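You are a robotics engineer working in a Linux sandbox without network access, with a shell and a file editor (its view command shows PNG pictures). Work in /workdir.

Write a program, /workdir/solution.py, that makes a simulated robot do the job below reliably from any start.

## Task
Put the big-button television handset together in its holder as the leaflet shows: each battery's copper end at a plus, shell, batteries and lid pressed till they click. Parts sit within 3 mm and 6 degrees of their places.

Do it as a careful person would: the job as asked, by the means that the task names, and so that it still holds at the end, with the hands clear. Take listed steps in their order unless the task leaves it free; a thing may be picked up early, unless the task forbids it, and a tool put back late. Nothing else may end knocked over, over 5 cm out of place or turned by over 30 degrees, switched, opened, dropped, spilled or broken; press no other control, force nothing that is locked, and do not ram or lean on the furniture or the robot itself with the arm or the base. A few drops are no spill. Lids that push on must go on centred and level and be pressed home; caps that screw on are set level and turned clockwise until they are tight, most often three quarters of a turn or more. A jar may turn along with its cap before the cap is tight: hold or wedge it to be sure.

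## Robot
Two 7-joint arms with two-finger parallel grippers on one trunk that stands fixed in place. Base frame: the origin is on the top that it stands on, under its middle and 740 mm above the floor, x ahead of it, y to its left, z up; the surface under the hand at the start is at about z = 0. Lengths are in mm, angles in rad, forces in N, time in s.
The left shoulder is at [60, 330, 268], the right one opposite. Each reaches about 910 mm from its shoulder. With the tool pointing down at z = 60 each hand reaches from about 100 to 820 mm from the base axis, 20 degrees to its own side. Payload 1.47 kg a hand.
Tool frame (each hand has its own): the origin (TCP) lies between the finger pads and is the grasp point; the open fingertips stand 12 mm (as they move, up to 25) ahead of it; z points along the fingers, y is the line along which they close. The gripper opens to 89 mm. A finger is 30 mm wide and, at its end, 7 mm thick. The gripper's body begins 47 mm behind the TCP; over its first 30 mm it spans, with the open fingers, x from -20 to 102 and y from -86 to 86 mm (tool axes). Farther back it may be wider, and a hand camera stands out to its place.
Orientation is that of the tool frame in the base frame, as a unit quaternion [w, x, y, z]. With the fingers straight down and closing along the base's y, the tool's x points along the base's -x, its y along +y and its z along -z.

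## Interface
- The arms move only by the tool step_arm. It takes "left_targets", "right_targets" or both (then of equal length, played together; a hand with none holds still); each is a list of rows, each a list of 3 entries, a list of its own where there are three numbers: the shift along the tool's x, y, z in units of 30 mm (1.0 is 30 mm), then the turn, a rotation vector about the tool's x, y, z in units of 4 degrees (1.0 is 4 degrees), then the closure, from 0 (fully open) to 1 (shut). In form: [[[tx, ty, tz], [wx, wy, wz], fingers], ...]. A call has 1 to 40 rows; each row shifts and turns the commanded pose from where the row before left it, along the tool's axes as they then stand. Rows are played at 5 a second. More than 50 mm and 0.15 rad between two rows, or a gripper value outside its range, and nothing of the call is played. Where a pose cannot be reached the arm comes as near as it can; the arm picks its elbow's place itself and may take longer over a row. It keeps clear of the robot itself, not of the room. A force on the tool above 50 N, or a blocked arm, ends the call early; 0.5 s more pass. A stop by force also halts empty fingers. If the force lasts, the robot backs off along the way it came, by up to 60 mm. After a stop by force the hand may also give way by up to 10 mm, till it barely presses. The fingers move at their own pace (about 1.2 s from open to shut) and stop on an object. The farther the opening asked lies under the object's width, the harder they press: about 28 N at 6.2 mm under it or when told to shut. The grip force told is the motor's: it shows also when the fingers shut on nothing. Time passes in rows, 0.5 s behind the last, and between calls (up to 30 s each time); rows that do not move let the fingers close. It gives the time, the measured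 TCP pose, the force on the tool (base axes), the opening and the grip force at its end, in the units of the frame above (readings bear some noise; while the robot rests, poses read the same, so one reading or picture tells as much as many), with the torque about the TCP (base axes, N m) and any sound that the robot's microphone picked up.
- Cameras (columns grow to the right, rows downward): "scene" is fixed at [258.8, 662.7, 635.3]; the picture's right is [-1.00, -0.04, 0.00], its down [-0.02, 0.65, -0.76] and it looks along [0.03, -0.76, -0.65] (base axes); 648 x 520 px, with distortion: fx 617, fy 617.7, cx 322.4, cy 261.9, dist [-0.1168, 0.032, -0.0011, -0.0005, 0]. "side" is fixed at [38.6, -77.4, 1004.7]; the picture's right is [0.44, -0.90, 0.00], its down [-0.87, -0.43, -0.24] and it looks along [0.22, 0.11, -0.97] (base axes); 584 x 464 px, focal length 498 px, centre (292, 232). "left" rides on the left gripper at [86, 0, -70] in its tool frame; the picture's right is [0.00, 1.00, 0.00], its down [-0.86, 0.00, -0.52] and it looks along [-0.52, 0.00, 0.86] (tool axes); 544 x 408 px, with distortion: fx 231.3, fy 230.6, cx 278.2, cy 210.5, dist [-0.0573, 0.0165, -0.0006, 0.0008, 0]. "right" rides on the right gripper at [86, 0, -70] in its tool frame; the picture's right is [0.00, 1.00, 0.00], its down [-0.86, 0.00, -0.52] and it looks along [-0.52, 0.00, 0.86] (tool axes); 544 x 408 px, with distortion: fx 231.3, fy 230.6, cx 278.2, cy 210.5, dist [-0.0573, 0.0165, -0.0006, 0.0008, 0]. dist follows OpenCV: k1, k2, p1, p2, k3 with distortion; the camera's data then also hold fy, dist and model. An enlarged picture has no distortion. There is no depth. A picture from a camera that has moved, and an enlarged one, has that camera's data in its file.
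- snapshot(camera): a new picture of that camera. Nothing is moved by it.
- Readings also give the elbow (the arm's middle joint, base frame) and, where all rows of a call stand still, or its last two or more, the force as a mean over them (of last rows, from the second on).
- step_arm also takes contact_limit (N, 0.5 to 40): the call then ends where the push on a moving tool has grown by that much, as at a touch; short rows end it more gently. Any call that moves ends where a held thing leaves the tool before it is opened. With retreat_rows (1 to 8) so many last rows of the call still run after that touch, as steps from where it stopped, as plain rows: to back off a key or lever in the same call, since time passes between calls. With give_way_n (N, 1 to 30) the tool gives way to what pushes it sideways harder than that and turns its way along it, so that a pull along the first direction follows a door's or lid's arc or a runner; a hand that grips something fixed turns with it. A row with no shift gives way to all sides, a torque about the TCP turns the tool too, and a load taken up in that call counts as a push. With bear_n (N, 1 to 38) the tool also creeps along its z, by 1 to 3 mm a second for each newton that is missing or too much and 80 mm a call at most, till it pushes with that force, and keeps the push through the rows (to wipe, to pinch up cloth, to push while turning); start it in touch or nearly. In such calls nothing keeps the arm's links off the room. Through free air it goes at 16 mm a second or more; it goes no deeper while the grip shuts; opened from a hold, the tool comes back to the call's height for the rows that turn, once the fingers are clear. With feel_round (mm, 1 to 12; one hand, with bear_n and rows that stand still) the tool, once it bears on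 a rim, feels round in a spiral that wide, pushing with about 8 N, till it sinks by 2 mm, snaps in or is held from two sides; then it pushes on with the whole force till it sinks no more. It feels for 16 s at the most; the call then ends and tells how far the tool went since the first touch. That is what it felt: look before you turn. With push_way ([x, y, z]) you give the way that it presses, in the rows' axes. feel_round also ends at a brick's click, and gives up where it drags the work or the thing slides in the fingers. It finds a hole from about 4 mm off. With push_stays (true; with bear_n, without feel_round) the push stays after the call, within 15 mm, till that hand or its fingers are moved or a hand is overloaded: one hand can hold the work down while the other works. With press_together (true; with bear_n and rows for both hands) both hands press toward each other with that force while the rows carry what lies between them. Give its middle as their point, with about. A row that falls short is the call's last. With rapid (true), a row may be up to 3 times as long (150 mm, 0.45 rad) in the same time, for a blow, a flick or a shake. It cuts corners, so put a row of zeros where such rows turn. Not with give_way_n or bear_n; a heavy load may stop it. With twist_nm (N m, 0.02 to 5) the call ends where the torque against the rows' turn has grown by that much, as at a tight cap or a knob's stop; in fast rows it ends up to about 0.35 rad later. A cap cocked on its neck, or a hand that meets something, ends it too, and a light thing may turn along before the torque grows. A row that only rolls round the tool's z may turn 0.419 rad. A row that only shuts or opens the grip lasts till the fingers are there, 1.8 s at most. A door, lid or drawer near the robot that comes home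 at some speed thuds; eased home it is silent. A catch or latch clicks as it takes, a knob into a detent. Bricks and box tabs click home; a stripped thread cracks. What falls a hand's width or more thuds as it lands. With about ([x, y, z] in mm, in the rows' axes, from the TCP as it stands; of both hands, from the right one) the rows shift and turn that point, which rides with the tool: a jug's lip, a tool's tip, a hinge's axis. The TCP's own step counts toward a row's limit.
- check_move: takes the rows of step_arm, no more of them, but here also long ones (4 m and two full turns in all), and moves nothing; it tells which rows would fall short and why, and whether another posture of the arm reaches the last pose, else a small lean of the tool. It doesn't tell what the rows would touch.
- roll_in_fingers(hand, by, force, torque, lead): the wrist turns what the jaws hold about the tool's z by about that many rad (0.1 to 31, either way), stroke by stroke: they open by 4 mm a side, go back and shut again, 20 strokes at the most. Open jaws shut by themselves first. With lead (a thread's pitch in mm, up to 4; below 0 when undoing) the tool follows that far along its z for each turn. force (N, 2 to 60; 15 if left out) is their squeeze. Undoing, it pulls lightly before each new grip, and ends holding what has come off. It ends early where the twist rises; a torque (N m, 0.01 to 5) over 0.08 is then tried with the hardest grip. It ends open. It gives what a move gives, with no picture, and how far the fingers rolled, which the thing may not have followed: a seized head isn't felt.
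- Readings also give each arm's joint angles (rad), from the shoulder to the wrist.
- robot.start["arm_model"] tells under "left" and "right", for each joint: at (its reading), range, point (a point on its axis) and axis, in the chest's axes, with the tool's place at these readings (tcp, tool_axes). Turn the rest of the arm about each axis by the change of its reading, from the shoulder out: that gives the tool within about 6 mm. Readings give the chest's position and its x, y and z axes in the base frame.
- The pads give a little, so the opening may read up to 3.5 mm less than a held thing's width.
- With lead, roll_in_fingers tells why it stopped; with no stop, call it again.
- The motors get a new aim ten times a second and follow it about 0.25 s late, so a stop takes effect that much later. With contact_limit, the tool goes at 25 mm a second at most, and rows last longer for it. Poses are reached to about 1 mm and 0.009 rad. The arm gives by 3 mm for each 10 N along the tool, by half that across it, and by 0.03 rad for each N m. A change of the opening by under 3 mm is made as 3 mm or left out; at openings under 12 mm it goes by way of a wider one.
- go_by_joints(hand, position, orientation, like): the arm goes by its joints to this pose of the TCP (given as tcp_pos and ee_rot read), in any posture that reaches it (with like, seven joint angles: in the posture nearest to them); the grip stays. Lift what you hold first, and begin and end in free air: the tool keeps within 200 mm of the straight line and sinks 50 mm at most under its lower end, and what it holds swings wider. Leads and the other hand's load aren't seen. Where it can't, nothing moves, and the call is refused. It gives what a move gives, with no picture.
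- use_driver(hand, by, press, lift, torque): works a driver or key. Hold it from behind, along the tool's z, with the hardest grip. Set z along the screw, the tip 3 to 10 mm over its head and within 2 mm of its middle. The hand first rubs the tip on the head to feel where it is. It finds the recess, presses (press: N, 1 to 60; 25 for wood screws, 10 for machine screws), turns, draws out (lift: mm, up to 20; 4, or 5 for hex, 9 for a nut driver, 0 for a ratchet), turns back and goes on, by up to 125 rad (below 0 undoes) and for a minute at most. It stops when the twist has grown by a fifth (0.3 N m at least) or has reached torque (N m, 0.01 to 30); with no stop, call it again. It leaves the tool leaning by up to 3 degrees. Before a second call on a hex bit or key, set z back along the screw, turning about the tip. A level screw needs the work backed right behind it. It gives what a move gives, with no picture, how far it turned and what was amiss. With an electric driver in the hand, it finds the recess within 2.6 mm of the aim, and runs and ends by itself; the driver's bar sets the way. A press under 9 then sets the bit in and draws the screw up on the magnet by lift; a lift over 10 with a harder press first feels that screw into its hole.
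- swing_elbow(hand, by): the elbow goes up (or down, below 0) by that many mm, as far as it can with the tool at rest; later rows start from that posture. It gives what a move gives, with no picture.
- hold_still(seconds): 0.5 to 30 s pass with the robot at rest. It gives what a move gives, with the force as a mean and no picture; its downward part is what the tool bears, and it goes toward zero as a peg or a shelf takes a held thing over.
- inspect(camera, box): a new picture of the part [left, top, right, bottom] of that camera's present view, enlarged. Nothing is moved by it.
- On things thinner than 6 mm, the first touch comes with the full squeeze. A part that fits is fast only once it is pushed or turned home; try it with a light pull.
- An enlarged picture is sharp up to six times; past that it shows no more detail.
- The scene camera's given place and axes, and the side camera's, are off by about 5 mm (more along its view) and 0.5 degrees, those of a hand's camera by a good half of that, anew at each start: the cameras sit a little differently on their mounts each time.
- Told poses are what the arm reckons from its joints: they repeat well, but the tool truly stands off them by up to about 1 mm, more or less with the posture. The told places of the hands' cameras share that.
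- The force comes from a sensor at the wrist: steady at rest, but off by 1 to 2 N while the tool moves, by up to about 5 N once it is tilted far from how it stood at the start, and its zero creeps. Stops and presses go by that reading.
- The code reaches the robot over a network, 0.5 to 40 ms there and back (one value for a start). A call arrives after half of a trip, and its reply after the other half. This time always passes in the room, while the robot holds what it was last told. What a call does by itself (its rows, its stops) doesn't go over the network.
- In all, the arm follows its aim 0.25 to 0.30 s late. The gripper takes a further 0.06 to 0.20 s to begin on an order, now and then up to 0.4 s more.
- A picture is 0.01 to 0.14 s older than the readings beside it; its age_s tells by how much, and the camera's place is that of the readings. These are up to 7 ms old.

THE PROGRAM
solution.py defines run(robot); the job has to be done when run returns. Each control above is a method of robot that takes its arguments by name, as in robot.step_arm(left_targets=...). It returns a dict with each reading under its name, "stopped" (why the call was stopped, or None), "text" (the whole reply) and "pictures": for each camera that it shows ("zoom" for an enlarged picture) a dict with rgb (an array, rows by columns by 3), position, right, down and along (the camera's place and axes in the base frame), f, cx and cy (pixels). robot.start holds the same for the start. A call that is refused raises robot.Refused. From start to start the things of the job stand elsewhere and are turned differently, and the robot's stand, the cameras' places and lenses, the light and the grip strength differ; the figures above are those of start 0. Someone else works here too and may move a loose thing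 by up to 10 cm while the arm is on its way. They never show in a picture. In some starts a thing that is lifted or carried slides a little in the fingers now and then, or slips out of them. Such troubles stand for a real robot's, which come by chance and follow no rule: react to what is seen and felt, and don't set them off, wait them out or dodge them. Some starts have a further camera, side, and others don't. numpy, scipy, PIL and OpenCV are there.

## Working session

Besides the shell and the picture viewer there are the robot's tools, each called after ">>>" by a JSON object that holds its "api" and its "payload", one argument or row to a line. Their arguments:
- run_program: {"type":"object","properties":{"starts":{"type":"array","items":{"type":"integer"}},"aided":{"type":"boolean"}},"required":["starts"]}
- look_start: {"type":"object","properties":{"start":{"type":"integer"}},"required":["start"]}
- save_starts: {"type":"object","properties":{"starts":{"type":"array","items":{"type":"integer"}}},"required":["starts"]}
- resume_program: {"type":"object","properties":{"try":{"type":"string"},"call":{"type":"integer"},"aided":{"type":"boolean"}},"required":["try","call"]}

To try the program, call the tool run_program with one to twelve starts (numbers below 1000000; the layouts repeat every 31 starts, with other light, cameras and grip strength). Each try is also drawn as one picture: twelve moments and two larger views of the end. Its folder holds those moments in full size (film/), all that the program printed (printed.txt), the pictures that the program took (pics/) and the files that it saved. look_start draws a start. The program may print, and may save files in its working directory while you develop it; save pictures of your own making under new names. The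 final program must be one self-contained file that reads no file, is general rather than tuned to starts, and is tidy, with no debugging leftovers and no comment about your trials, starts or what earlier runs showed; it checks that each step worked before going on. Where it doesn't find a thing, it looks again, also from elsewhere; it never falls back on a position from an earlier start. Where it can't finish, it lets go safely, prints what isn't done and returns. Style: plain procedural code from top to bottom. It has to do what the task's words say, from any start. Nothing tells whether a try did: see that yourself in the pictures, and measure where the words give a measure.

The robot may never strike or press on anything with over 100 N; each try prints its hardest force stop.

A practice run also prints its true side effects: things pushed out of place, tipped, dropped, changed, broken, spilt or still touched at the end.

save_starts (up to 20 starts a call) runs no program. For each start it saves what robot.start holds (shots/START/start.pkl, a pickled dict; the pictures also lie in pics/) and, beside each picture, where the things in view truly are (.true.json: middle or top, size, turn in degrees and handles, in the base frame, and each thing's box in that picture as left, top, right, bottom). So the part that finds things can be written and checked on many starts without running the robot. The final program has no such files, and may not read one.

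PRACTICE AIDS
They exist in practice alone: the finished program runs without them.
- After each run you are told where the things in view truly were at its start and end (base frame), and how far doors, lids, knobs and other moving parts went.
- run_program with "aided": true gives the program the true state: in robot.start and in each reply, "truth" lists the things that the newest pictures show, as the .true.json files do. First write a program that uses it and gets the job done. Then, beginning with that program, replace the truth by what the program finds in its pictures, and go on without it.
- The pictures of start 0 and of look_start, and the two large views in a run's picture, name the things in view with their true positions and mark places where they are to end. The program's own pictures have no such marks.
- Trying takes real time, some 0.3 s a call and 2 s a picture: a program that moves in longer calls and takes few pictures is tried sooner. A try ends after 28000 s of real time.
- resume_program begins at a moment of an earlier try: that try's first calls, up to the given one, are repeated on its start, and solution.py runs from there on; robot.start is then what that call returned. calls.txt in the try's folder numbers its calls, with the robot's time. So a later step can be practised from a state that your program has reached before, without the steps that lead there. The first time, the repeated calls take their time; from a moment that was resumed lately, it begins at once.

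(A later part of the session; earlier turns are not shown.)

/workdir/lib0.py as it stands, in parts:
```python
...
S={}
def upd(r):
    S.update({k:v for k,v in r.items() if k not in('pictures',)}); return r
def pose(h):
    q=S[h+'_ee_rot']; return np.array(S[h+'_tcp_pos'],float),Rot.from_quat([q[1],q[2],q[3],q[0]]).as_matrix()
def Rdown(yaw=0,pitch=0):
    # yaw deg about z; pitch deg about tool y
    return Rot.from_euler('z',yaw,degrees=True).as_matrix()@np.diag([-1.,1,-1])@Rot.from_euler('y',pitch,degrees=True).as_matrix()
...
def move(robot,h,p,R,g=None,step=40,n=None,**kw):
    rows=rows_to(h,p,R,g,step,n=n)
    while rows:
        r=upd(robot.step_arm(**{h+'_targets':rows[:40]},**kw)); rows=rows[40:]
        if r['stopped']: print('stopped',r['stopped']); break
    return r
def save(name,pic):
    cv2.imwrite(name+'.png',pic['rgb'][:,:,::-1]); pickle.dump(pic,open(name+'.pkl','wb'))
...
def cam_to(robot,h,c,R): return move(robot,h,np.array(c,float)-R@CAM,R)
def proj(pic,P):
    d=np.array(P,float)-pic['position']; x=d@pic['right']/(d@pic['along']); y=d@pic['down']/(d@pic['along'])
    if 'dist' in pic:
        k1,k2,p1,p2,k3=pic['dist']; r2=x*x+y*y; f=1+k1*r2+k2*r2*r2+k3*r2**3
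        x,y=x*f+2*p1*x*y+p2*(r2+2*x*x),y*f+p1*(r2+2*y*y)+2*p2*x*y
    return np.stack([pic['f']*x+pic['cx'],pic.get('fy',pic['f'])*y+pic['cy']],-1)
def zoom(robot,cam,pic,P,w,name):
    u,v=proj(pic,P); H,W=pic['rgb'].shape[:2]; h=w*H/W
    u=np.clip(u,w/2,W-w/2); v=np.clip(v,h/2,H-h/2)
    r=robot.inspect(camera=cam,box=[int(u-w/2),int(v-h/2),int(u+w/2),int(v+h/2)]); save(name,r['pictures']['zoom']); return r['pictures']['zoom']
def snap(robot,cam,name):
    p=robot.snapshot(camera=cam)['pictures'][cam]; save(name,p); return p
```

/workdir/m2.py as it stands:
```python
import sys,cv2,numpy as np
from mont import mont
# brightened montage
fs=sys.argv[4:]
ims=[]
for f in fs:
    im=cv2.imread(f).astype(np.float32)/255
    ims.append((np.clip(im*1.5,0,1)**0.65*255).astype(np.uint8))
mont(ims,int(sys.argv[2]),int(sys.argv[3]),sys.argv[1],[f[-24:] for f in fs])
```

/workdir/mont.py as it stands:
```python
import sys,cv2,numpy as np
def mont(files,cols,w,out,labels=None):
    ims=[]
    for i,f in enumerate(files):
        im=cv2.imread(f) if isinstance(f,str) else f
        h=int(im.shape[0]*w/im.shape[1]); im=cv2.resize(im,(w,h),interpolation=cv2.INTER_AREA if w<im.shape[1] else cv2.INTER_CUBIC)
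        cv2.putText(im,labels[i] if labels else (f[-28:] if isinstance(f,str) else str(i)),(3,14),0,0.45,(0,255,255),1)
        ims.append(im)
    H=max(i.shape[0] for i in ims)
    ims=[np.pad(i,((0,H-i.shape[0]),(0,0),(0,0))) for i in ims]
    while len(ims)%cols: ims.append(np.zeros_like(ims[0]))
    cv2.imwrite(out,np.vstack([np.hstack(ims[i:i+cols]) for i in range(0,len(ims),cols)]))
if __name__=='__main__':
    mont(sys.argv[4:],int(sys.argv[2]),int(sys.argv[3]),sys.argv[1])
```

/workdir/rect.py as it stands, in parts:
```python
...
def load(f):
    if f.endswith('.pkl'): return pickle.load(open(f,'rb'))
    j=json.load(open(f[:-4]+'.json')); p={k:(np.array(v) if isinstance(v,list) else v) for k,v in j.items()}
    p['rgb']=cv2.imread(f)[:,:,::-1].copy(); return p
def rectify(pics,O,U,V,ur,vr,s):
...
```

View /workdir/v/a.png

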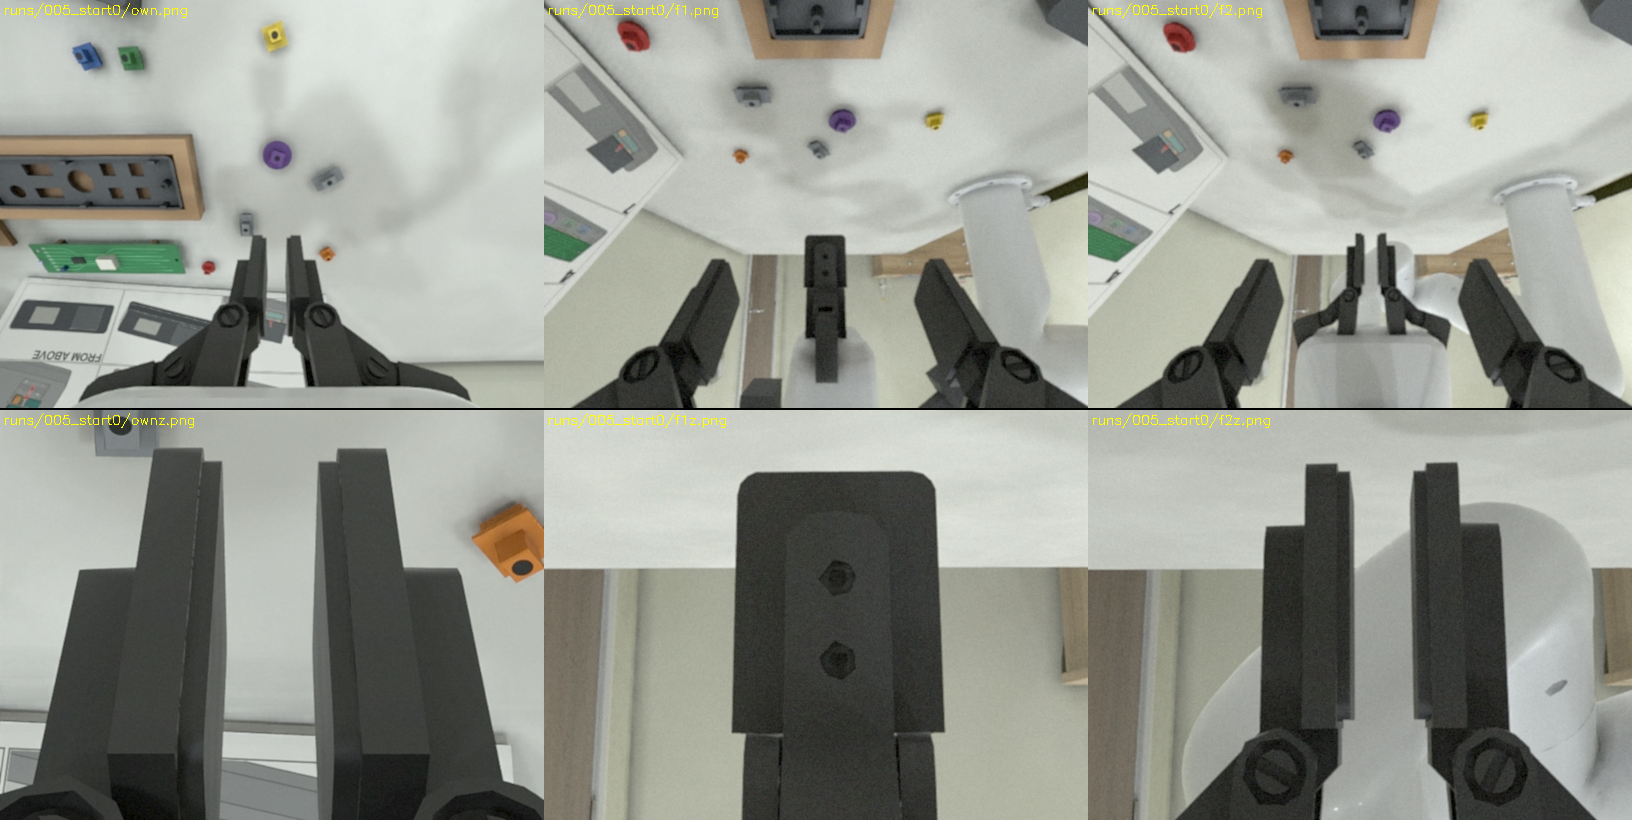

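```bash
cd /workdir; cat > t3.py <<'E'
from rect import *
import glob
from mont import mont
ims=[];labs=[]
for s in range(31):
    st=pickle.load(open(f'shots/{s}/start.pkl','rb'))
    L=None
    for f in glob.glob(f'shots/{s}/pics/*.true.json'):
        for t in json.load(open(f))['things']:
            if 'leaflet' in t['name']: L=t
    if L is None: continue
    a=np.radians(L['yaw']); U=np.array([np.cos(a),np.sin(a),0]); B=np.array([-np.sin(a),np.cos(a),0])
    V=-(B*0.574+np.array([0,0,.819]))
    best=None
    for c,p in st['pictures'].items():
        O=np.array(L['centre'])+np.array([0,0,2])
        im=rectify([p],O,U,V,(60,215),(-135,-25),2.2)
        hsv=cv2.cvtColor(im,cv2.COLOR_RGB2HSV)
        sc=((hsv[...,1]>130)&(hsv[...,2]>40)).sum()*(im.max(2)>0).mean()**3*cv2.Laplacian(im,cv2.CV_32F).std()
        if best is None or sc>best[0]: best=(sc,im,c)
    ims.append((np.clip(best[1][:,:,::-1]/255*1.5,0,1)**.8*255).astype(np.uint8)); labs.append(f'{s} {best[2]}')
mont(ims,6,310,'v/a.png',labs)
E
python3 t3.py
```

```text
(no output)
```

View /workdir/v/a.png

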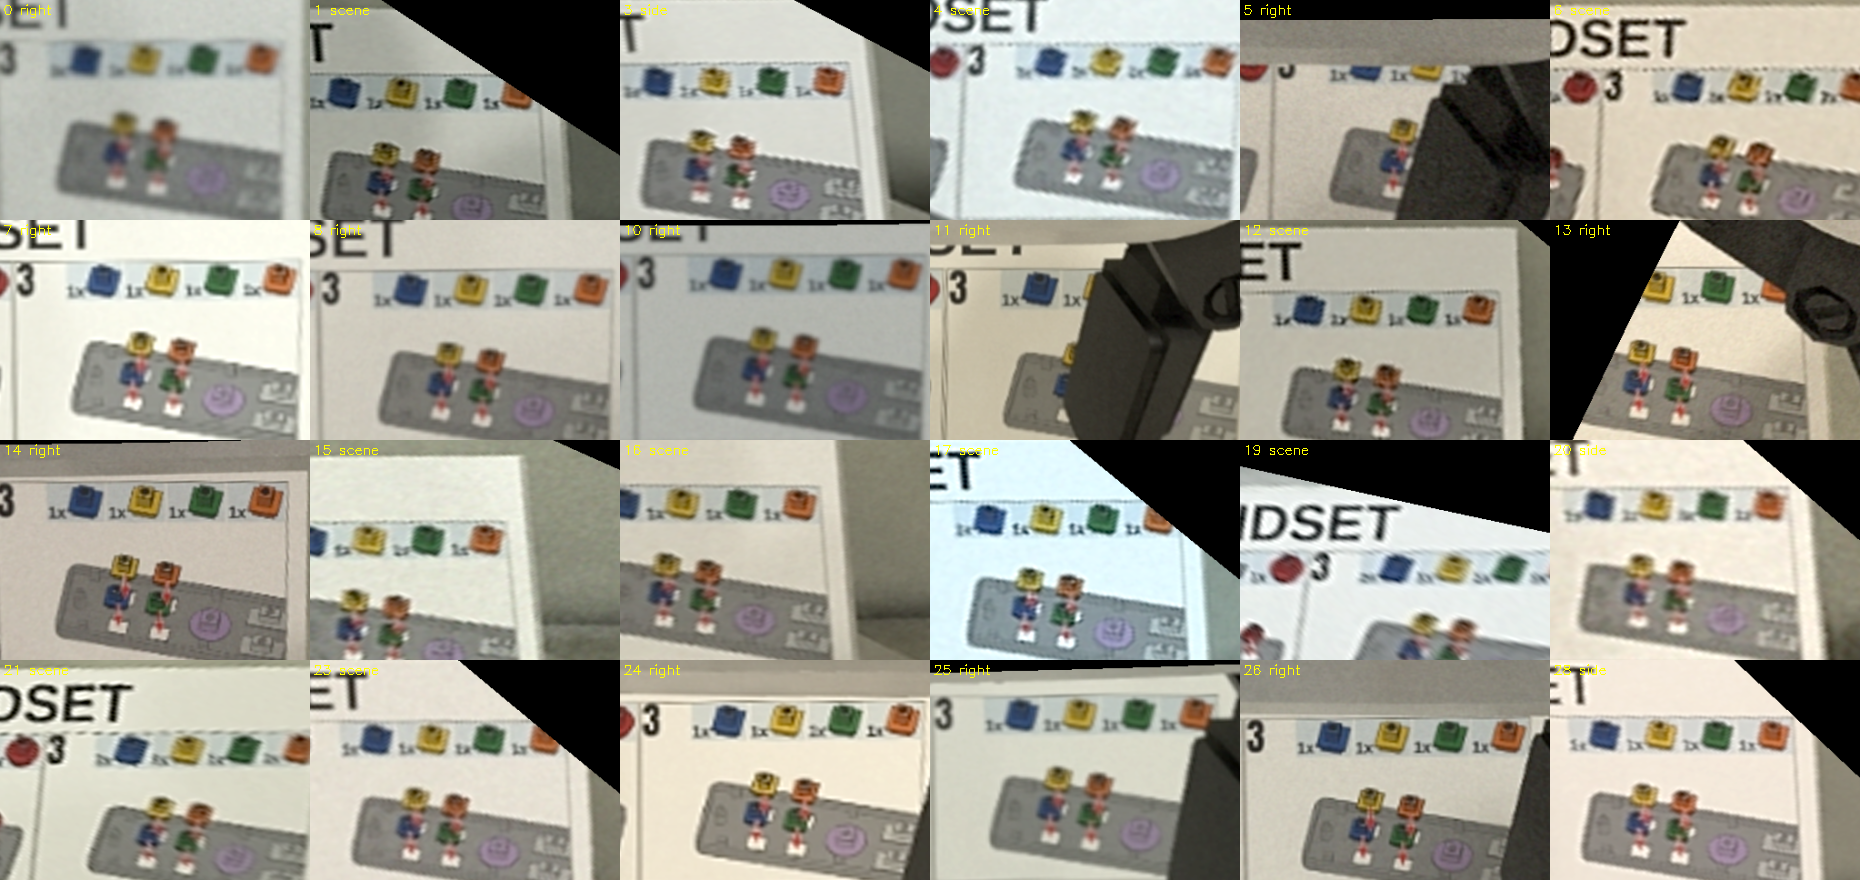

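```bash
cd /workdir; cat lib0.py > solution.py; cat >> solution.py <<'E'
import time
def pr(tag,h):
    p,R=pose(h); print(tag,S['time_s'],p,S[h+'_ee_rot'],S[h+'_force'],S[h+'_opening'],S[h+'_grip_force'])
def aim(robot,h,P,d,yaw,pitch):
    R=Rdown(yaw,pitch); al=R@np.array([-0.52,0,.86]); dn=R@np.array([-.86,0,-.52])
    v=al-0.1*dn; v/=np.linalg.norm(v)
    cam_to(robot,h,np.array(P)-d*v,R); upd(robot.hold_still(seconds=0.5))
def run(robot):
    upd(robot.start)
    T={t['name']:t for t in robot.start['truth']}
    t0=time.time()
    move(robot,'left',[300,420,300],Rdown())
    C=np.array([355,-40,17.])
    k=0
    for d,yaw,pitch in [(300,0,25),(200,0,25),(200,0,-10),(200,60,0),(200,-45,0),(200,-45,30),(170,90,0),(170,0,0)]:
        aim(robot,'right',C,d,yaw,pitch)
        t1=time.time(); p=snap(robot,'right',f'R{k}'); t2=time.time()
        for i,y in enumerate([-62,0,62]): zoom(robot,'right',p,C+[0,y,0],int(231*95/d),f'R{k}_{i}')
        print('pic',t2-t1,time.time()-t2); k+=1
    move(robot,'right',pose('right')[0]+[0,0,60],Rdown())
    for nm,P,views in [('board',[461,-56,14],[(200,0,25),(190,0,-15),(190,70,0)]),('back',[168,-37,20],[(220,0,31),(200,90,0),(200,150,-15)]),('lid',[411,-214,20],[(200,0,31),(200,0,-35),(200,90,-30)])]:
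        for j,(d,yaw,pitch) in enumerate(views):
            aim(robot,'right',P,d,yaw,pitch)
            p=snap(robot,'right',f'{nm}{j}')
            a=np.radians({'board':-89,'back':-109,'lid':0}[nm])
            for i,y in enumerate([-62,0,62] if nm!='lid' else [0]): zoom(robot,'right',p,np.array(P)+[y*np.cos(a),y*np.sin(a),0],int(231*90/d),f'{nm}{j}_{i}')
        move(robot,'right',pose('right')[0]+[0,0,60],Rdown(60))
    move(robot,'right',[300,-400,300],Rdown())
    k=0
    for d,yaw,pitch in [(300,0,25),(200,0,25),(200,0,-10),(200,45,0),(200,-90,0),(200,-60,30)]:
        aim(robot,'left',C,d,yaw,pitch)
        p=snap(robot,'left',f'L{k}')
        for i,y in enumerate([-62,0,62]): zoom(robot,'left',p,C+[0,y,0],int(231*95/d),f'L{k}_{i}')
        k+=1
    for nm,P in [('red',[478,65,8]),('rock',[412,118,8]),('big',[332,151,8]),('sq',[253,35,8])]:
        for j,(d,yaw,pitch) in enumerate([(170,0,28),(170,0,-25),(170,-90,-25)]):
            aim(robot,'left',P,d,yaw,pitch)
            p=snap(robot,'left',f'{nm}{j}'); zoom(robot,'left',p,P,90,f'{nm}{j}_0')
    move(robot,'left',[300,250,100],Rdown())
    upd(robot.hold_still(seconds=0.5)); pr('s','left')
    for st,cl in [(3,None),(1.5,None),(2,20),(1,20)]:
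        for i in range(5):
            kw={} if cl is None else dict(contact_limit=cl)
            upd(robot.step_arm(left_targets=[[[0,0,st/30],[0,0,0],0]]*int(6/st),**kw)); pr(f'down{st}','left')
        upd(robot.step_arm(left_targets=[[[0,0,-1],[0,0,0],0]])); pr('up','left')
    print(time.time()-t0)
E
```

```text
(no output)
```

>>> {"api": "run_program", "payload": {
  "starts": [0],
  "aided": true
}}

```text
start 0: the program ran to its end; ended at 174 s after 212 calls; force stops 0; side effects: none; picture: runs/006_start0/film.png
truly, at the start (base frame, mm): round button middle [478.0, 65.0, 8.0], turned 172.0 degrees; rocker button middle [356.0, 202.0, 8.0], turned -58.0 degrees; rocker button middle [412.0, 118.0, 8.0], turned 179.0 degrees; big round button middle [332.0, 151.0, 8.0], turned -110.0 degrees; square button middle [454.0, 213.0, 8.0], turned 127.0 degrees; square button middle [253.0, 35.0, 8.0], turned 92.0 degrees; square button middle [239.0, 149.0, 8.0], turned -70.0 degrees; square button middle [251.0, 0.0, 8.0], turned -167.0 degrees; circuit board middle [461.0, -56.0, 17.0], turned -89.0 degrees; handset back shell middle [168.0, -37.0, 10.0], turned -109.0 degrees; copper-ended battery middle [199.0, -187.0, 5.0], turned -44.0 degrees; copper-ended battery middle [237.0, -294.0, 5.0], turned 53.0 degrees; battery lid middle [411.0, -214.0, 18.0], turned -91.0 degrees; handset leaflet middle [614.0, 5.0, 133.0], turned -94.0 degrees; handset front shell middle [355.0, -40.0, 24.0], turned -90.0 degrees; battery rest middle [361.0, -213.0, 9.0], turned -91.0 degrees
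truly, at the end (base frame, mm): round button middle [478.0, 65.0, 8.0], turned 172.0 degrees; rocker button middle [356.0, 202.0, 8.0], turned -58.0 degrees; rocker button middle [412.0, 118.0, 8.0], turned 179.0 degrees; big round button middle [332.0, 151.0, 8.0], turned -110.0 degrees; square button middle [454.0, 213.0, 8.0], turned 127.0 degrees; square button middle [253.0, 35.0, 8.0], turned 92.0 degrees; square button middle [239.0, 149.0, 8.0], turned -70.0 degrees; square button middle [251.0, 0.0, 8.0], turned -167.0 degrees; circuit board middle [461.0, -56.0, 17.0], turned -89.0 degrees; handset back shell middle [168.0, -37.0, 10.0], turned -109.0 degrees; copper-ended battery middle [199.0, -187.0, 5.0], turned -44.0 degrees; copper-ended battery middle [237.0, -294.0, 5.0], turned 53.0 degrees; battery lid middle [411.0, -214.0, 18.0], turned -91.0 degrees; video lead middle [294.0, -405.0, 3.0]; handset front shell middle [355.0, -40.0, 24.0], turned -90.0 degrees; video plug middle [408.0, -353.0, 6.0], turned -90.0 degrees
pic 0.5634691715240479 1.2427220344543457
pic 0.5210716724395752 1.3642396926879883
pic 0.49471139907836914 1.2192893028259277
pic 0.5348260402679443 1.3599662780761719
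pic 0.7411777973175049 1.2125709056854248
pic 0.5385892391204834 1.2227470874786377
pic 0.6715378761291504 1.1725733280181885
pic 0.7239344120025635 1.1621229648590088
s 142.9 [299.2 250.3 100. ] [0.0, 0.0, 1.0, 0.002] [0.2, 0.3, 0.0] 88.7 0.1
down3 143.9 [299.9 250.3  93.9] [0.0, 0.0, 1.0, 0.002] [0.2, 0.4, 0.1] 88.7 0.1
down3 144.9 [299.6 250.2  88.3] [0.0, 0.0, 1.0, 0.002] [0.2, 0.1, 0.2] 88.7 0.1
down3 145.9 [299.4 250.2  82.1] [0.0, 0.0, 1.0, 0.002] [0.1, 0.2, -0.1] 88.7 0.1
down3 146.9 [299.3 250.4  76.3] [0.0, 0.0, 1.0, 0.002] [0.1, 0.3, 0.1] 88.7 0.0
down3 147.9 [299.6 250.3  70.2] [0.0, 0.0, 1.0, 0.002] [0.2, 0.2, 0.3] 88.7 0.1
up 149.5 [299.1 251.3  99.1] [-0.002, 0.0, 1.0, 0.001] [0.2, 0.2, 0.0] 88.7 0.1
down1.5 150.9 [299.8 251.4  93.4] [-0.002, -0.001, 1.0, 0.001] [0.1, 0.1, 0.1] 88.7 0.1
down1.5 152.2 [299.5 251.2  87.2] [-0.002, 0.0, 1.0, 0.001] [0.1, 0.4, 0.1] 88.7 0.1
down1.5 153.6 [299.7 251.   81.6] [-0.002, 0.0, 1.0, 0.001] [0.4, 0.1, 0.3] 88.7 0.1
down1.5 155.0 [299.8 251.2  75.5] [-0.002, 0.0, 1.0, 0.001] [0.4, 0.3, 0.1] 88.7 0.1
down1.5 156.4 [299.  251.   69.5] [-0.002, 0.0, 1.0, 0.001] [0.3, 0.3, 0.1] 88.7 0.0
up 157.2 [299.3 250.9  99.6] [-0.001, 0.0, 1.0, 0.0] [0.4, 0.1, 0.0] 88.7 0.1
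down2 158.4 [299.8 250.9  93.3] [-0.002, -0.001, 1.0, 0.001] [0.3, 0.3, 0.2] 88.7 0.1
down2 159.6 [299.6 250.9  87.9] [-0.002, -0.001, 1.0, 0.001] [0.3, 0.2, 0.3] 88.7 0.0
down2 160.8 [299.6 250.8  81.7] [-0.002, 0.0, 1.0, 0.001] [0.2, 0.3, 0.2] 88.7 0.0
down2 162.0 [299.8 250.7  75.9] [-0.002, 0.0, 1.0, 0.001] [0.2, 0.2, 0.1] 88.7 0.1
down2 163.2 [299.9 250.9  70. ] [-0.002, 0.0, 1.0, 0.001] [0.2, 0.2, 0.2] 88.7 0.1
up 163.9 [299.8 250.9  99.8] [0.0, -0.001, 1.0, 0.0] [0.3, 0.2, 0.1] 88.7 0.1
down1 165.7 [300.3 250.7  93.8] [-0.002, 0.0, 1.0, 0.001] [0.2, 0.4, 0.1] 88.7 0.0
down1 167.5 [300.1 250.8  87.7] [-0.002, -0.001, 1.0, 0.001] [0.4, 0.2, 0.2] 88.7 0.0
down1 169.3 [299.4 250.9  81. ] [-0.002, 0.0, 1.0, 0.001] [0.2, 0.2, 0.2] 88.7 0.1
down1 171.1 [299.6 250.7  75.4] [-0.002, 0.0, 1.0, 0.001] [0.2, 0.2, 0.2] 88.7 0.0
down1 172.9 [300.  250.4  69.6] [-0.002, 0.0, 1.0, 0.001] [0.5, 0.2, 0.2] 88.7 0.1
up 173.7 [299.6 251.2  99.9] [-0.001, 0.0, 1.0, 0.001] [0.4, 0.3, 0.1] 88.7 0.1
152.7285840511322
```

```bash
cd /workdir; d=$(ls -d runs/* | tail -1); echo $d; python3 m2.py v/a.png 4 450 $d/{red,rock,big,sq}[12]_0.png $d/lid[12]_0.png $d/back2_[01].png
```

```text
runs/006_start0
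```

View /workdir/v/a.png

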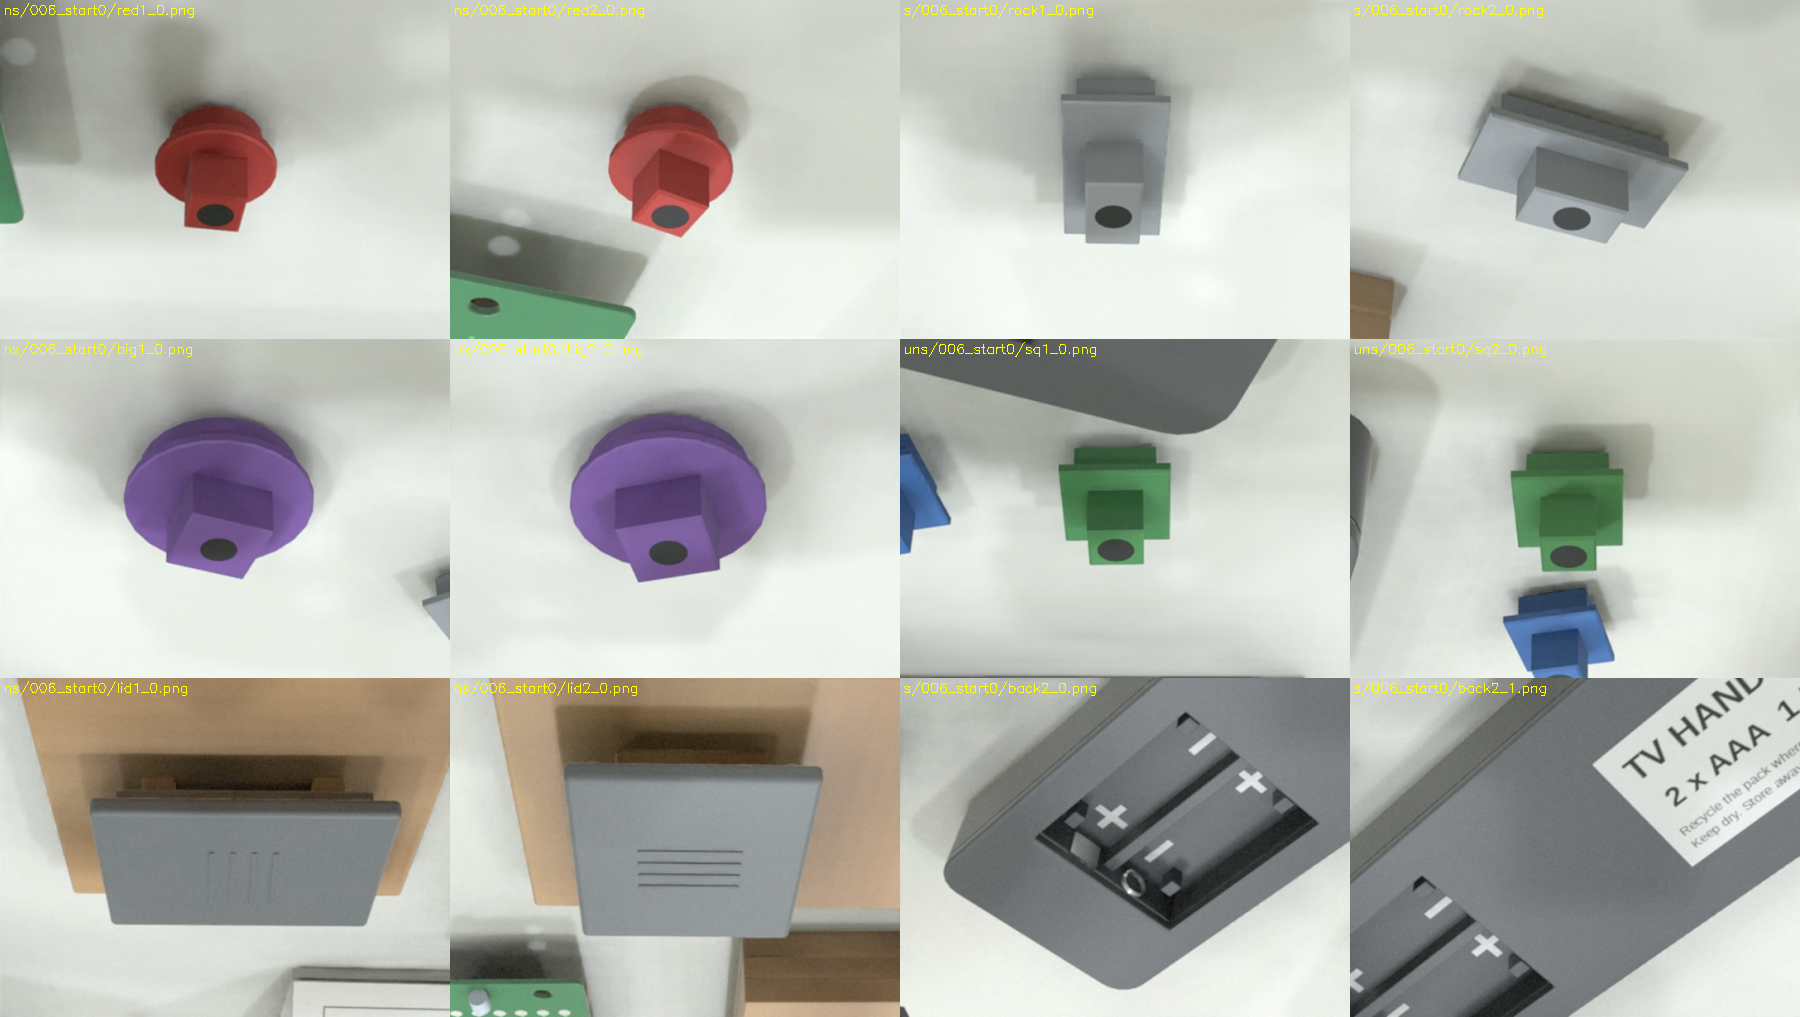

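```bash
cd /workdir; d=runs/006_start0; python3 m2.py v/a.png 3 600 $d/R7_[012].png $d/R6_[012].png
```

```text
(no output)
```

View /workdir/v/a.png

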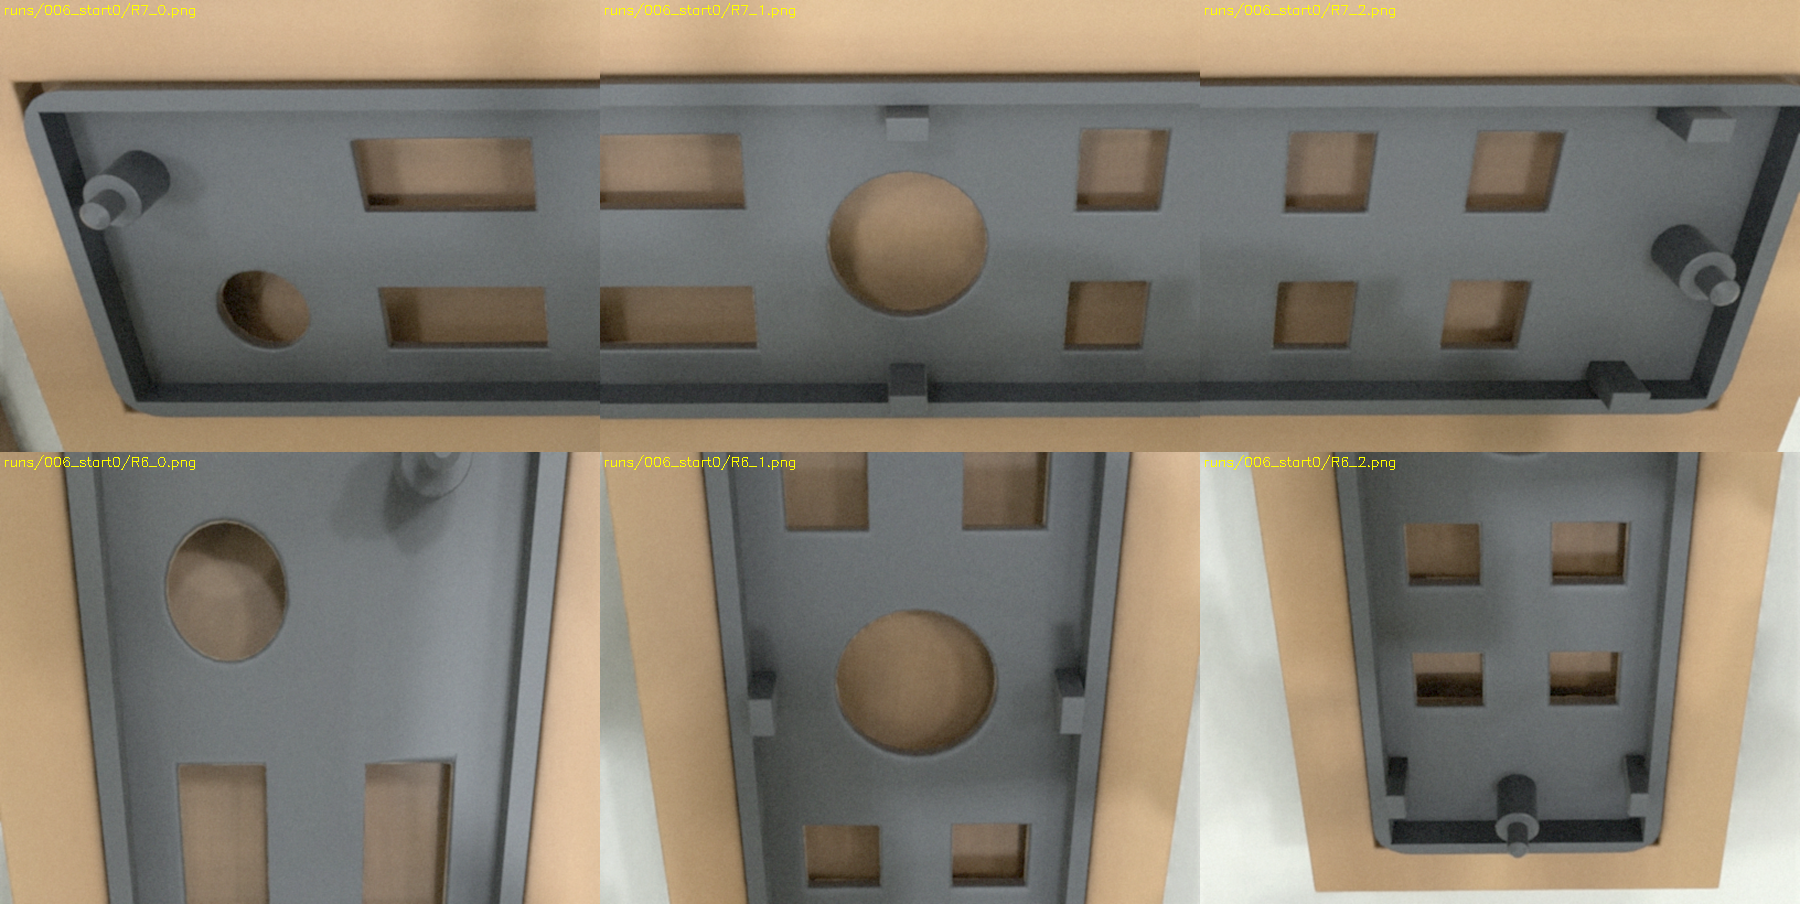

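```bash
cd /workdir; cat > fit0.py <<'E'
import numpy as np,cv2
from scipy.spatial.transform import Rotation as Rot
from scipy.optimize import least_squares
from rect import *
def rect_(x,y,l,w): return np.array([[x-l/2,y-w/2],[x+l/2,y-w/2],[x+l/2,y+w/2],[x-l/2,y+w/2]])
def disc(x,y,d,n=24):
    a=np.arange(n)*2*np.pi/n; return np.c_[x+d/2*np.cos(a),y+d/2*np.sin(a)]
def outline(poly,z,n=None):
    P=[];T=[]
    for a,b in zip(poly,np.roll(poly,-1,0)):
        k=(n or 8) if len(poly)<=4 else 1
        t=(b-a)/np.linalg.norm(b-a)
        for s in (np.linspace(.12,.88,k) if k>1 else [.5]): P.append([*(a+s*(b-a)),z]);T.append([*t,0])
    return np.c_[P,T]
def fix(p,d):
    A=np.c_[p['right'],p['down'],p['along']]; q=dict(p)
    u,_,vt=np.linalg.svd(A); A=u@vt
    q['position']=p['position']+A@d[:3]; A=A@Rot.from_rotvec(np.radians(d[3:6])).as_matrix()
    q['right'],q['down'],q['along']=A.T
    if len(d)>6: q['f']=p['f']*(1+d[6]/100)
    return q
def place(E,pose):
    R=Rot.from_euler('z',pose[3],degrees=True).as_matrix(); return np.c_[E[:,:3]@R.T+pose[:3],E[:,3:]@R.T]
def measure(p,E,reach,img,sign=0):
    uv=proj(p,E[:,:3]); t=proj(p,E[:,:3]+.1*E[:,3:])-uv; t/=np.linalg.norm(t,axis=1)[:,None]; n=np.c_[t[:,1],-t[:,0]]
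    k=p['f']/((E[:,:3]-p['position'])@p['along']); r=int(max(3,reach*np.median(k)))
    s=np.arange(-r-1,r+2)
    g=uv[:,None,None]+s[None,:,None,None]*n[:,None,None]+np.arange(-3,4)[None,None,:,None]*t[:,None,None]
    g=g.astype(np.float32); v=cv2.remap(img,g[...,0].reshape(len(E),-1),g[...,1].reshape(len(E),-1),cv2.INTER_LINEAR,borderMode=cv2.BORDER_REPLICATE).reshape(len(E),len(s),7,-1).mean(2)
    d=v[:,2:]-v[:,:-2]; d=np.maximum(sign*d[...,0],0) if sign else np.linalg.norm(d,axis=2)
    i=np.argmax(d*np.exp(-.5*(s[1:-1]/r)**2),1); ok=(i>0)&(i<d.shape[1]-1); i=np.clip(i,1,d.shape[1]-2); a=np.arange(len(E))
    l,c,rr=d[a,i-1],d[a,i],d[a,i+1]; off=s[1:-1][i]+np.clip(.5*(l-rr)/np.minimum(l-2*c+rr,-1e-6),-1,1)
    H,W=img.shape[:2]; ok&=(uv[:,0]>5)&(uv[:,0]<W-5)&(uv[:,1]>5)&(uv[:,1]<H-5)
    return uv+off[:,None]*n,n,k,c*ok
def draw(p,E,q=None,gain=1.5):
    im=(np.clip(p['rgb'][:,:,::-1]/255*gain,0,1)**0.65*255).astype(np.uint8).copy()
    for u in proj(p,E[:,:3]): cv2.circle(im,tuple(np.clip(np.round(u*4),-1e5,1e5).astype(int).tolist()),3,(0,0,255),-1,cv2.LINE_AA,2)
    if q is not None:
        for u in q: cv2.circle(im,tuple(np.round(u*4).astype(int).tolist()),3,(0,255,0),-1,cv2.LINE_AA,2)
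    return im
E
cat > cal1.py <<'E'
from fit0 import *
import glob,sys
d='runs/006_start0/'
names=dict(xr=72,yr=12,dr=15.5,xk=38.5,yk=13,lk=27.6,wk=12.4,db=25.6,x1=-32.5,x2=-61,ys=13,ws=13.5,th=1.5)
keys=list(names)
def model(g,eye):
    g=dict(zip(keys,g))
    polys=[disc(g['xr'],g['yr'],g['dr']),disc(0,0,g['db'])]+[rect_(g['xk'],s*g['yk'],g['lk'],g['wk']) for s in(1,-1)]+[rect_(g[x],s*g['ys'],g['ws'],g['ws']) for s in(1,-1) for x in('x1','x2')]
    E=np.vstack([outline(p,0) for p in polys])
    out=np.c_[E[:,4],-E[:,3]]; far=((eye[:2]-E[:,:2])*out).sum(1)<0
    E[far,2]-=g['th']; return E
pics=[(h,k,load(f'{d}{h}{k}_{i}.pkl')) for h,n in(('R',8),('L',6)) for k in range(n) for i in range(3)]
for _,_,p in pics:
    f=cv2.GaussianBlur(p['rgb'].astype(np.float32),(0,0),1); p['img']=f[...,0]-f[...,2]
x=np.r_[np.zeros(14),355,-40,16,-90,list(names.values())]; x0=x.copy()
def unpack(x,h): return x[:7] if h=='R' else x[7:14],x[14:18],x[18:]
def world(x,h,p):
    c,ps,g=unpack(x,h); q=fix(p,c); R=Rot.from_euler('z',ps[3],degrees=True).as_matrix()
    return q,place(model(g,R.T@(p['position']-ps[:3])),ps)
FS=float(sys.argv[1])
for reach in (4,3,1.5,.8,.6):
    M=[]
    for h,k,p in pics:
        q,E=world(x,h,p); M.append(measure(q,E,reach,p['img'],-1))
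    def res(x,split=False):
        out=[]
        for (h,k,p),(uv,n,kk,c) in zip(pics,M):
            q,E=world(x,h,p); m=c>3; out.append(((proj(q,E[m,:3])-uv[m])*n[m]).sum(1)/kk[m])
        if split: return out
        return np.concatenate(out+[(x-x0)*.001,x[[6,13]]*FS])
    x=least_squares(res,x,loss='soft_l1',f_scale=.2,max_nfev=8).x
    r=res(x); print(reach,len(r),np.median(abs(r)))
np.set_printoptions(precision=2,suppress=True,linewidth=150)
print(x[:7],x[7:14],x[14:18],dict(zip(keys,x[18:].round(2).tolist())),sep='\n')
np.save('cal0.npy',x)
# per-view residual shell shift
for h,n in(('R',8),('L',6)):
  for k in range(n):
    idx=[i for i,(a,b,_) in enumerate(pics) if a==h and b==k]
    def r2(dx):
        y=x.copy(); y[14:18]+=dx; out=[]
        for i in idx:
            uv,nn,kk,c=M[i]; q,E=world(y,h,pics[i][2]); m=c>3; out.append(((proj(q,E[m,:3])-uv[m])*nn[m]).sum(1)/kk[m])
        return np.concatenate(out)
    s=least_squares(r2,np.zeros(4),loss='soft_l1',f_scale=.1,diff_step=None); print(h,k,s.x,np.median(abs(s.fun)).round(3),len(s.fun))
E
time python3 cal1.py 100;
```

```text
4 78 1.4876264905935441
3 84 0.08072110811763647
1.5 79 0.21994213869801243
0.8 104 0.10934419082990277
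0.6 128 0.057129754191642644
[ 0.14  0.13  0.12 -1.13  0.41  0.05 -0.  ]
[-0.    0.    0.   -0.01 -0.    0.   -0.  ]
[354.64 -39.7   15.69 -89.98]
{'xr': 71.99, 'yr': 11.99, 'dr': 15.49, 'xk': 38.5, 'yk': 13.26, 'lk': 27.6, 'wk': 12.53, 'db': 25.6, 'x1': -32.5, 'x2': -61.29, 'ys': 13.1, 'ws': 13.69, 'th': 1.25}
R 0 [0. 0. 0. 0.] nan 0
R 1 [0. 0. 0. 0.] nan 0
R 2 [   -32.05 -19828.04    -70.01     -0.15] 0.026 37
R 3 [0. 0. 0. 0.] nan 0
R 4 [  2346.17  -2746.94 -10537.66     40.27] 0.01 20
R 5 [0. 0. 0. 0.] nan 0
R 6 [0. 0. 0. 0.] nan 0
R 7 [  250.82 -7972.4   -811.32     2.16] 0.012 38
L 0 [0. 0. 0. 0.] nan 0
L 1 [0. 0. 0. 0.] nan 0
L 2 [0. 0. 0. 0.] nan 0
L 3 [0. 0. 0. 0.] nan 0
L 4 [0. 0. 0. 0.] nan 0
L 5 [0. 0. 0. 0.] nan 0
numpy/_core/fromnumeric.py:3860: RuntimeWarning: Mean of empty slice.
  return _methods._mean(a, axis=axis, dtype=dtype,
numpy/_core/_methods.py:144: RuntimeWarning: invalid value encountered in scalar divide
  ret = ret.dtype.type(ret / rcount)

real	0m38.950s
user	0m37.601s
sys	0m0.225s
```

```bash
cd /workdir; sed -i "s/p\['img'\],-1/p['img'],1/" cal1.py; time python3 cal1.py 100
```

```text
4 3941 0.3526935309271629
3 4654 0.1994512041160301
1.5 4680 0.18826737660130938
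0.8 4497 0.17106524611381982
0.6 4340 0.14627776265831882
[-2.38 -1.89  4.12 -0.05 -0.08  0.36  0.03]
[-0.22  0.65  1.2   0.16  0.47  0.02 -0.  ]
[355.25 -42.19  17.15 -90.12]
{'xr': 70.58, 'yr': 10.93, 'dr': 14.86, 'xk': 37.8, 'yk': 12.52, 'lk': 26.79, 'wk': 11.81, 'db': 24.93, 'x1': -31.88, 'x2': -59.73, 'ys': 12.48, 'ws': 12.88, 'th': 0.22}
R 0 [ 0.02  0.    0.38 -0.02] 0.032 348
R 1 [-0.31  0.21 -0.16 -0.02] 0.038 348
R 2 [-0.48  0.2   0.5   0.06] 0.046 303
R 3 [-0.06  0.68  0.63  0.01] 0.069 265
R 4 [-0.29 -0.15  0.52  0.07] 0.04 341
R 5 [-0.25 -0.08  0.31 -0.02] 0.042 335
R 6 [ 0.17  0.82  0.17 -0.02] 0.083 225
R 7 [-0.01  0.29  0.53 -0.02] 0.09 204
L 0 [-0.01  0.01  0.21 -0.02] 0.026 344
L 1 [ 0.03 -0.03 -0.07 -0.  ] 0.031 346
L 2 [-0.1  -0.22  0.26  0.03] 0.041 319
L 3 [-0.09 -0.22 -0.1   0.06] 0.046 359
L 4 [0.29 0.17 0.23 0.05] 0.043 269
L 5 [ 0.19 -0.25  0.08 -0.04] 0.041 301
real	0m54.344s
user	0m53.534s
sys	0m0.166s
```

```bash
cd /workdir; cat >> fit0.py <<'E'
def gn(res,x,prior=None,x0=None,scale=.15,it=4):
    x=np.array(x,float); x0=x.copy() if x0 is None else x0
    prior=np.full(len(x),1e3) if prior is None else np.array(prior,float)
    for _ in range(it):
        r=res(x); J=np.stack([(res(x+1e-3*e)-r)/1e-3 for e in np.eye(len(x))],1)
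        dx=np.zeros(len(x))
        for j in range(8):
            rr=r+J@dx; sc=max(scale,np.median(abs(rr))*1.5)
            w=1/(1+(rr/sc)**2)**2/sc**2
            dx=-np.linalg.solve((J.T*w)@J+np.diag(prior**-2.),(J.T*w)@r+(x-x0)/prior**2)
        x=x+dx
    return x
E
python3 - <<'E'
s=open('cal1.py').read()
s=s.replace("return np.concatenate(out+[(x-x0)*.001,x[[6,13]]*FS])","return np.concatenate(out)")
s=s.replace("x=least_squares(res,x,loss='soft_l1',f_scale=.2,max_nfev=8).x","pr=np.full(len(x),100.);pr[[6,13]]=FS; pr[18:]=1e-3 if reach>2 else 1;x=gn(res,x,pr,x0,.3,1)")
s=s.replace("(4,3,1.5,.8,.6)","(4,3,2.1,1.5,1.2,1.2,1.2)")
s=s.replace("s=least_squares(r2,np.zeros(4),loss='soft_l1',f_scale=.1,diff_step=None); print(h,k,s.x,np.median(abs(s.fun)).round(3),len(s.fun))","s=gn(r2,np.zeros(4),it=1); print(h,k,s,np.median(abs(r2(s))).round(3),len(r2(s)))")
open('cal1.py','w').write(s)
E
time python3 cal1.py 0.001;  python3 cal1.py 1
```

```text
4 3908 0.27302028815560236
3 4647 0.24553506328945038
2.1 4636 0.24358525738119763
1.5 4569 0.11531895425185841
1.2 4298 0.07775177345331824
1.2 4169 0.07118999497527129
1.2 4164 0.0702171198432541
[-1.7  -1.09  3.78  0.08 -0.28  0.48 -0.  ]
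[-0.19  0.85  0.47  0.17  0.39  0.17 -0.  ]
[355.32 -42.46  17.33 -90.27]
{'xr': 70.84, 'yr': 10.96, 'dr': 14.95, 'xk': 37.92, 'yk': 12.55, 'lk': 26.9, 'wk': 11.81, 'db': 25.05, 'x1': -31.92, 'x2': -59.87, 'ys': 12.5, 'ws': 12.92, 'th': 0.2}
R 0 [ 0.01  0.01 -0.1  -0.01] 0.034 348
R 1 [-0.09  0.52 -0.42 -0.01] 0.039 348
R 2 [-0.25  0.52  0.4   0.03] 0.046 306
R 3 [ 0.18  0.57 -0.34  0.02] 0.062 174
R 4 [-0.2  -0.01  0.63  0.01] 0.032 342
R 5 [-0.09  0.03  0.02  0.  ] 0.04 335
R 6 [-0.05 -0.02  0.64 -0.09] 0.063 167
R 7 [-0.21  0.78  0.93 -0.06] 0.061 200
L 0 [ 0.   -0.   -0.03 -0.02] 0.026 346
L 1 [ 0.05  0.07 -0.06 -0.  ] 0.031 346
L 2 [-0.21 -0.09  0.29 -0.01] 0.041 323
L 3 [-0.03 -0.06 -0.04  0.04] 0.04 363
L 4 [0.04 0.46 0.34 0.03] 0.038 264
L 5 [ 0.01 -0.15  0.07 -0.04] 0.033 302
4 3908 0.25446602435181315
3 4647 0.22931848835199453
2.1 4637 0.22661222020625077
1.5 4566 0.12149575280099235
1.2 4251 0.07701896228760398
1.2 4173 0.07307981694817484
1.2 4168 0.07277600272892214
[-1.7  -1.12  3.45  0.01 -0.28  0.42 -1.18]
[-0.24  0.84  0.57  0.1   0.41  0.11 -1.34]
[355.31 -42.49  17.33 -90.21]
{'xr': 71.75, 'yr': 11.11, 'dr': 15.13, 'xk': 38.4, 'yk': 12.71, 'lk': 27.23, 'wk': 11.97, 'db': 25.37, 'x1': -32.33, 'x2': -60.65, 'ys': 12.66, 'ws': 13.08, 'th': 0.19}
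R 0 [ 0.    0.01 -0.07 -0.01] 0.036 348
R 1 [-0.09  0.52 -0.31 -0.01] 0.039 348
R 2 [-0.33  0.53  0.51  0.03] 0.052 306
R 3 [ 0.12  0.47 -0.18  0.02] 0.062 179
R 4 [-0.18 -0.03  0.59  0.  ] 0.046 342
R 5 [-0.08  0.02  0.13 -0.01] 0.043 335
R 6 [-0.03 -0.14  0.84 -0.09] 0.066 165
R 7 [-0.28  0.78  1.06 -0.06] 0.057 191
L 0 [-0.01 -0.    0.02 -0.03] 0.027 346
L 1 [ 0.05  0.07 -0.06 -0.01] 0.03 346
L 2 [-0.21 -0.11  0.29  0.  ] 0.047 324
L 3 [-0.   -0.01 -0.11  0.05] 0.041 364
L 4 [0.05 0.34 0.19 0.02] 0.045 272
L 5 [ 0.   -0.15  0.05 -0.04] 0.033 302
real	0m20.780s
user	0m21.009s
sys	0m0.247s
```

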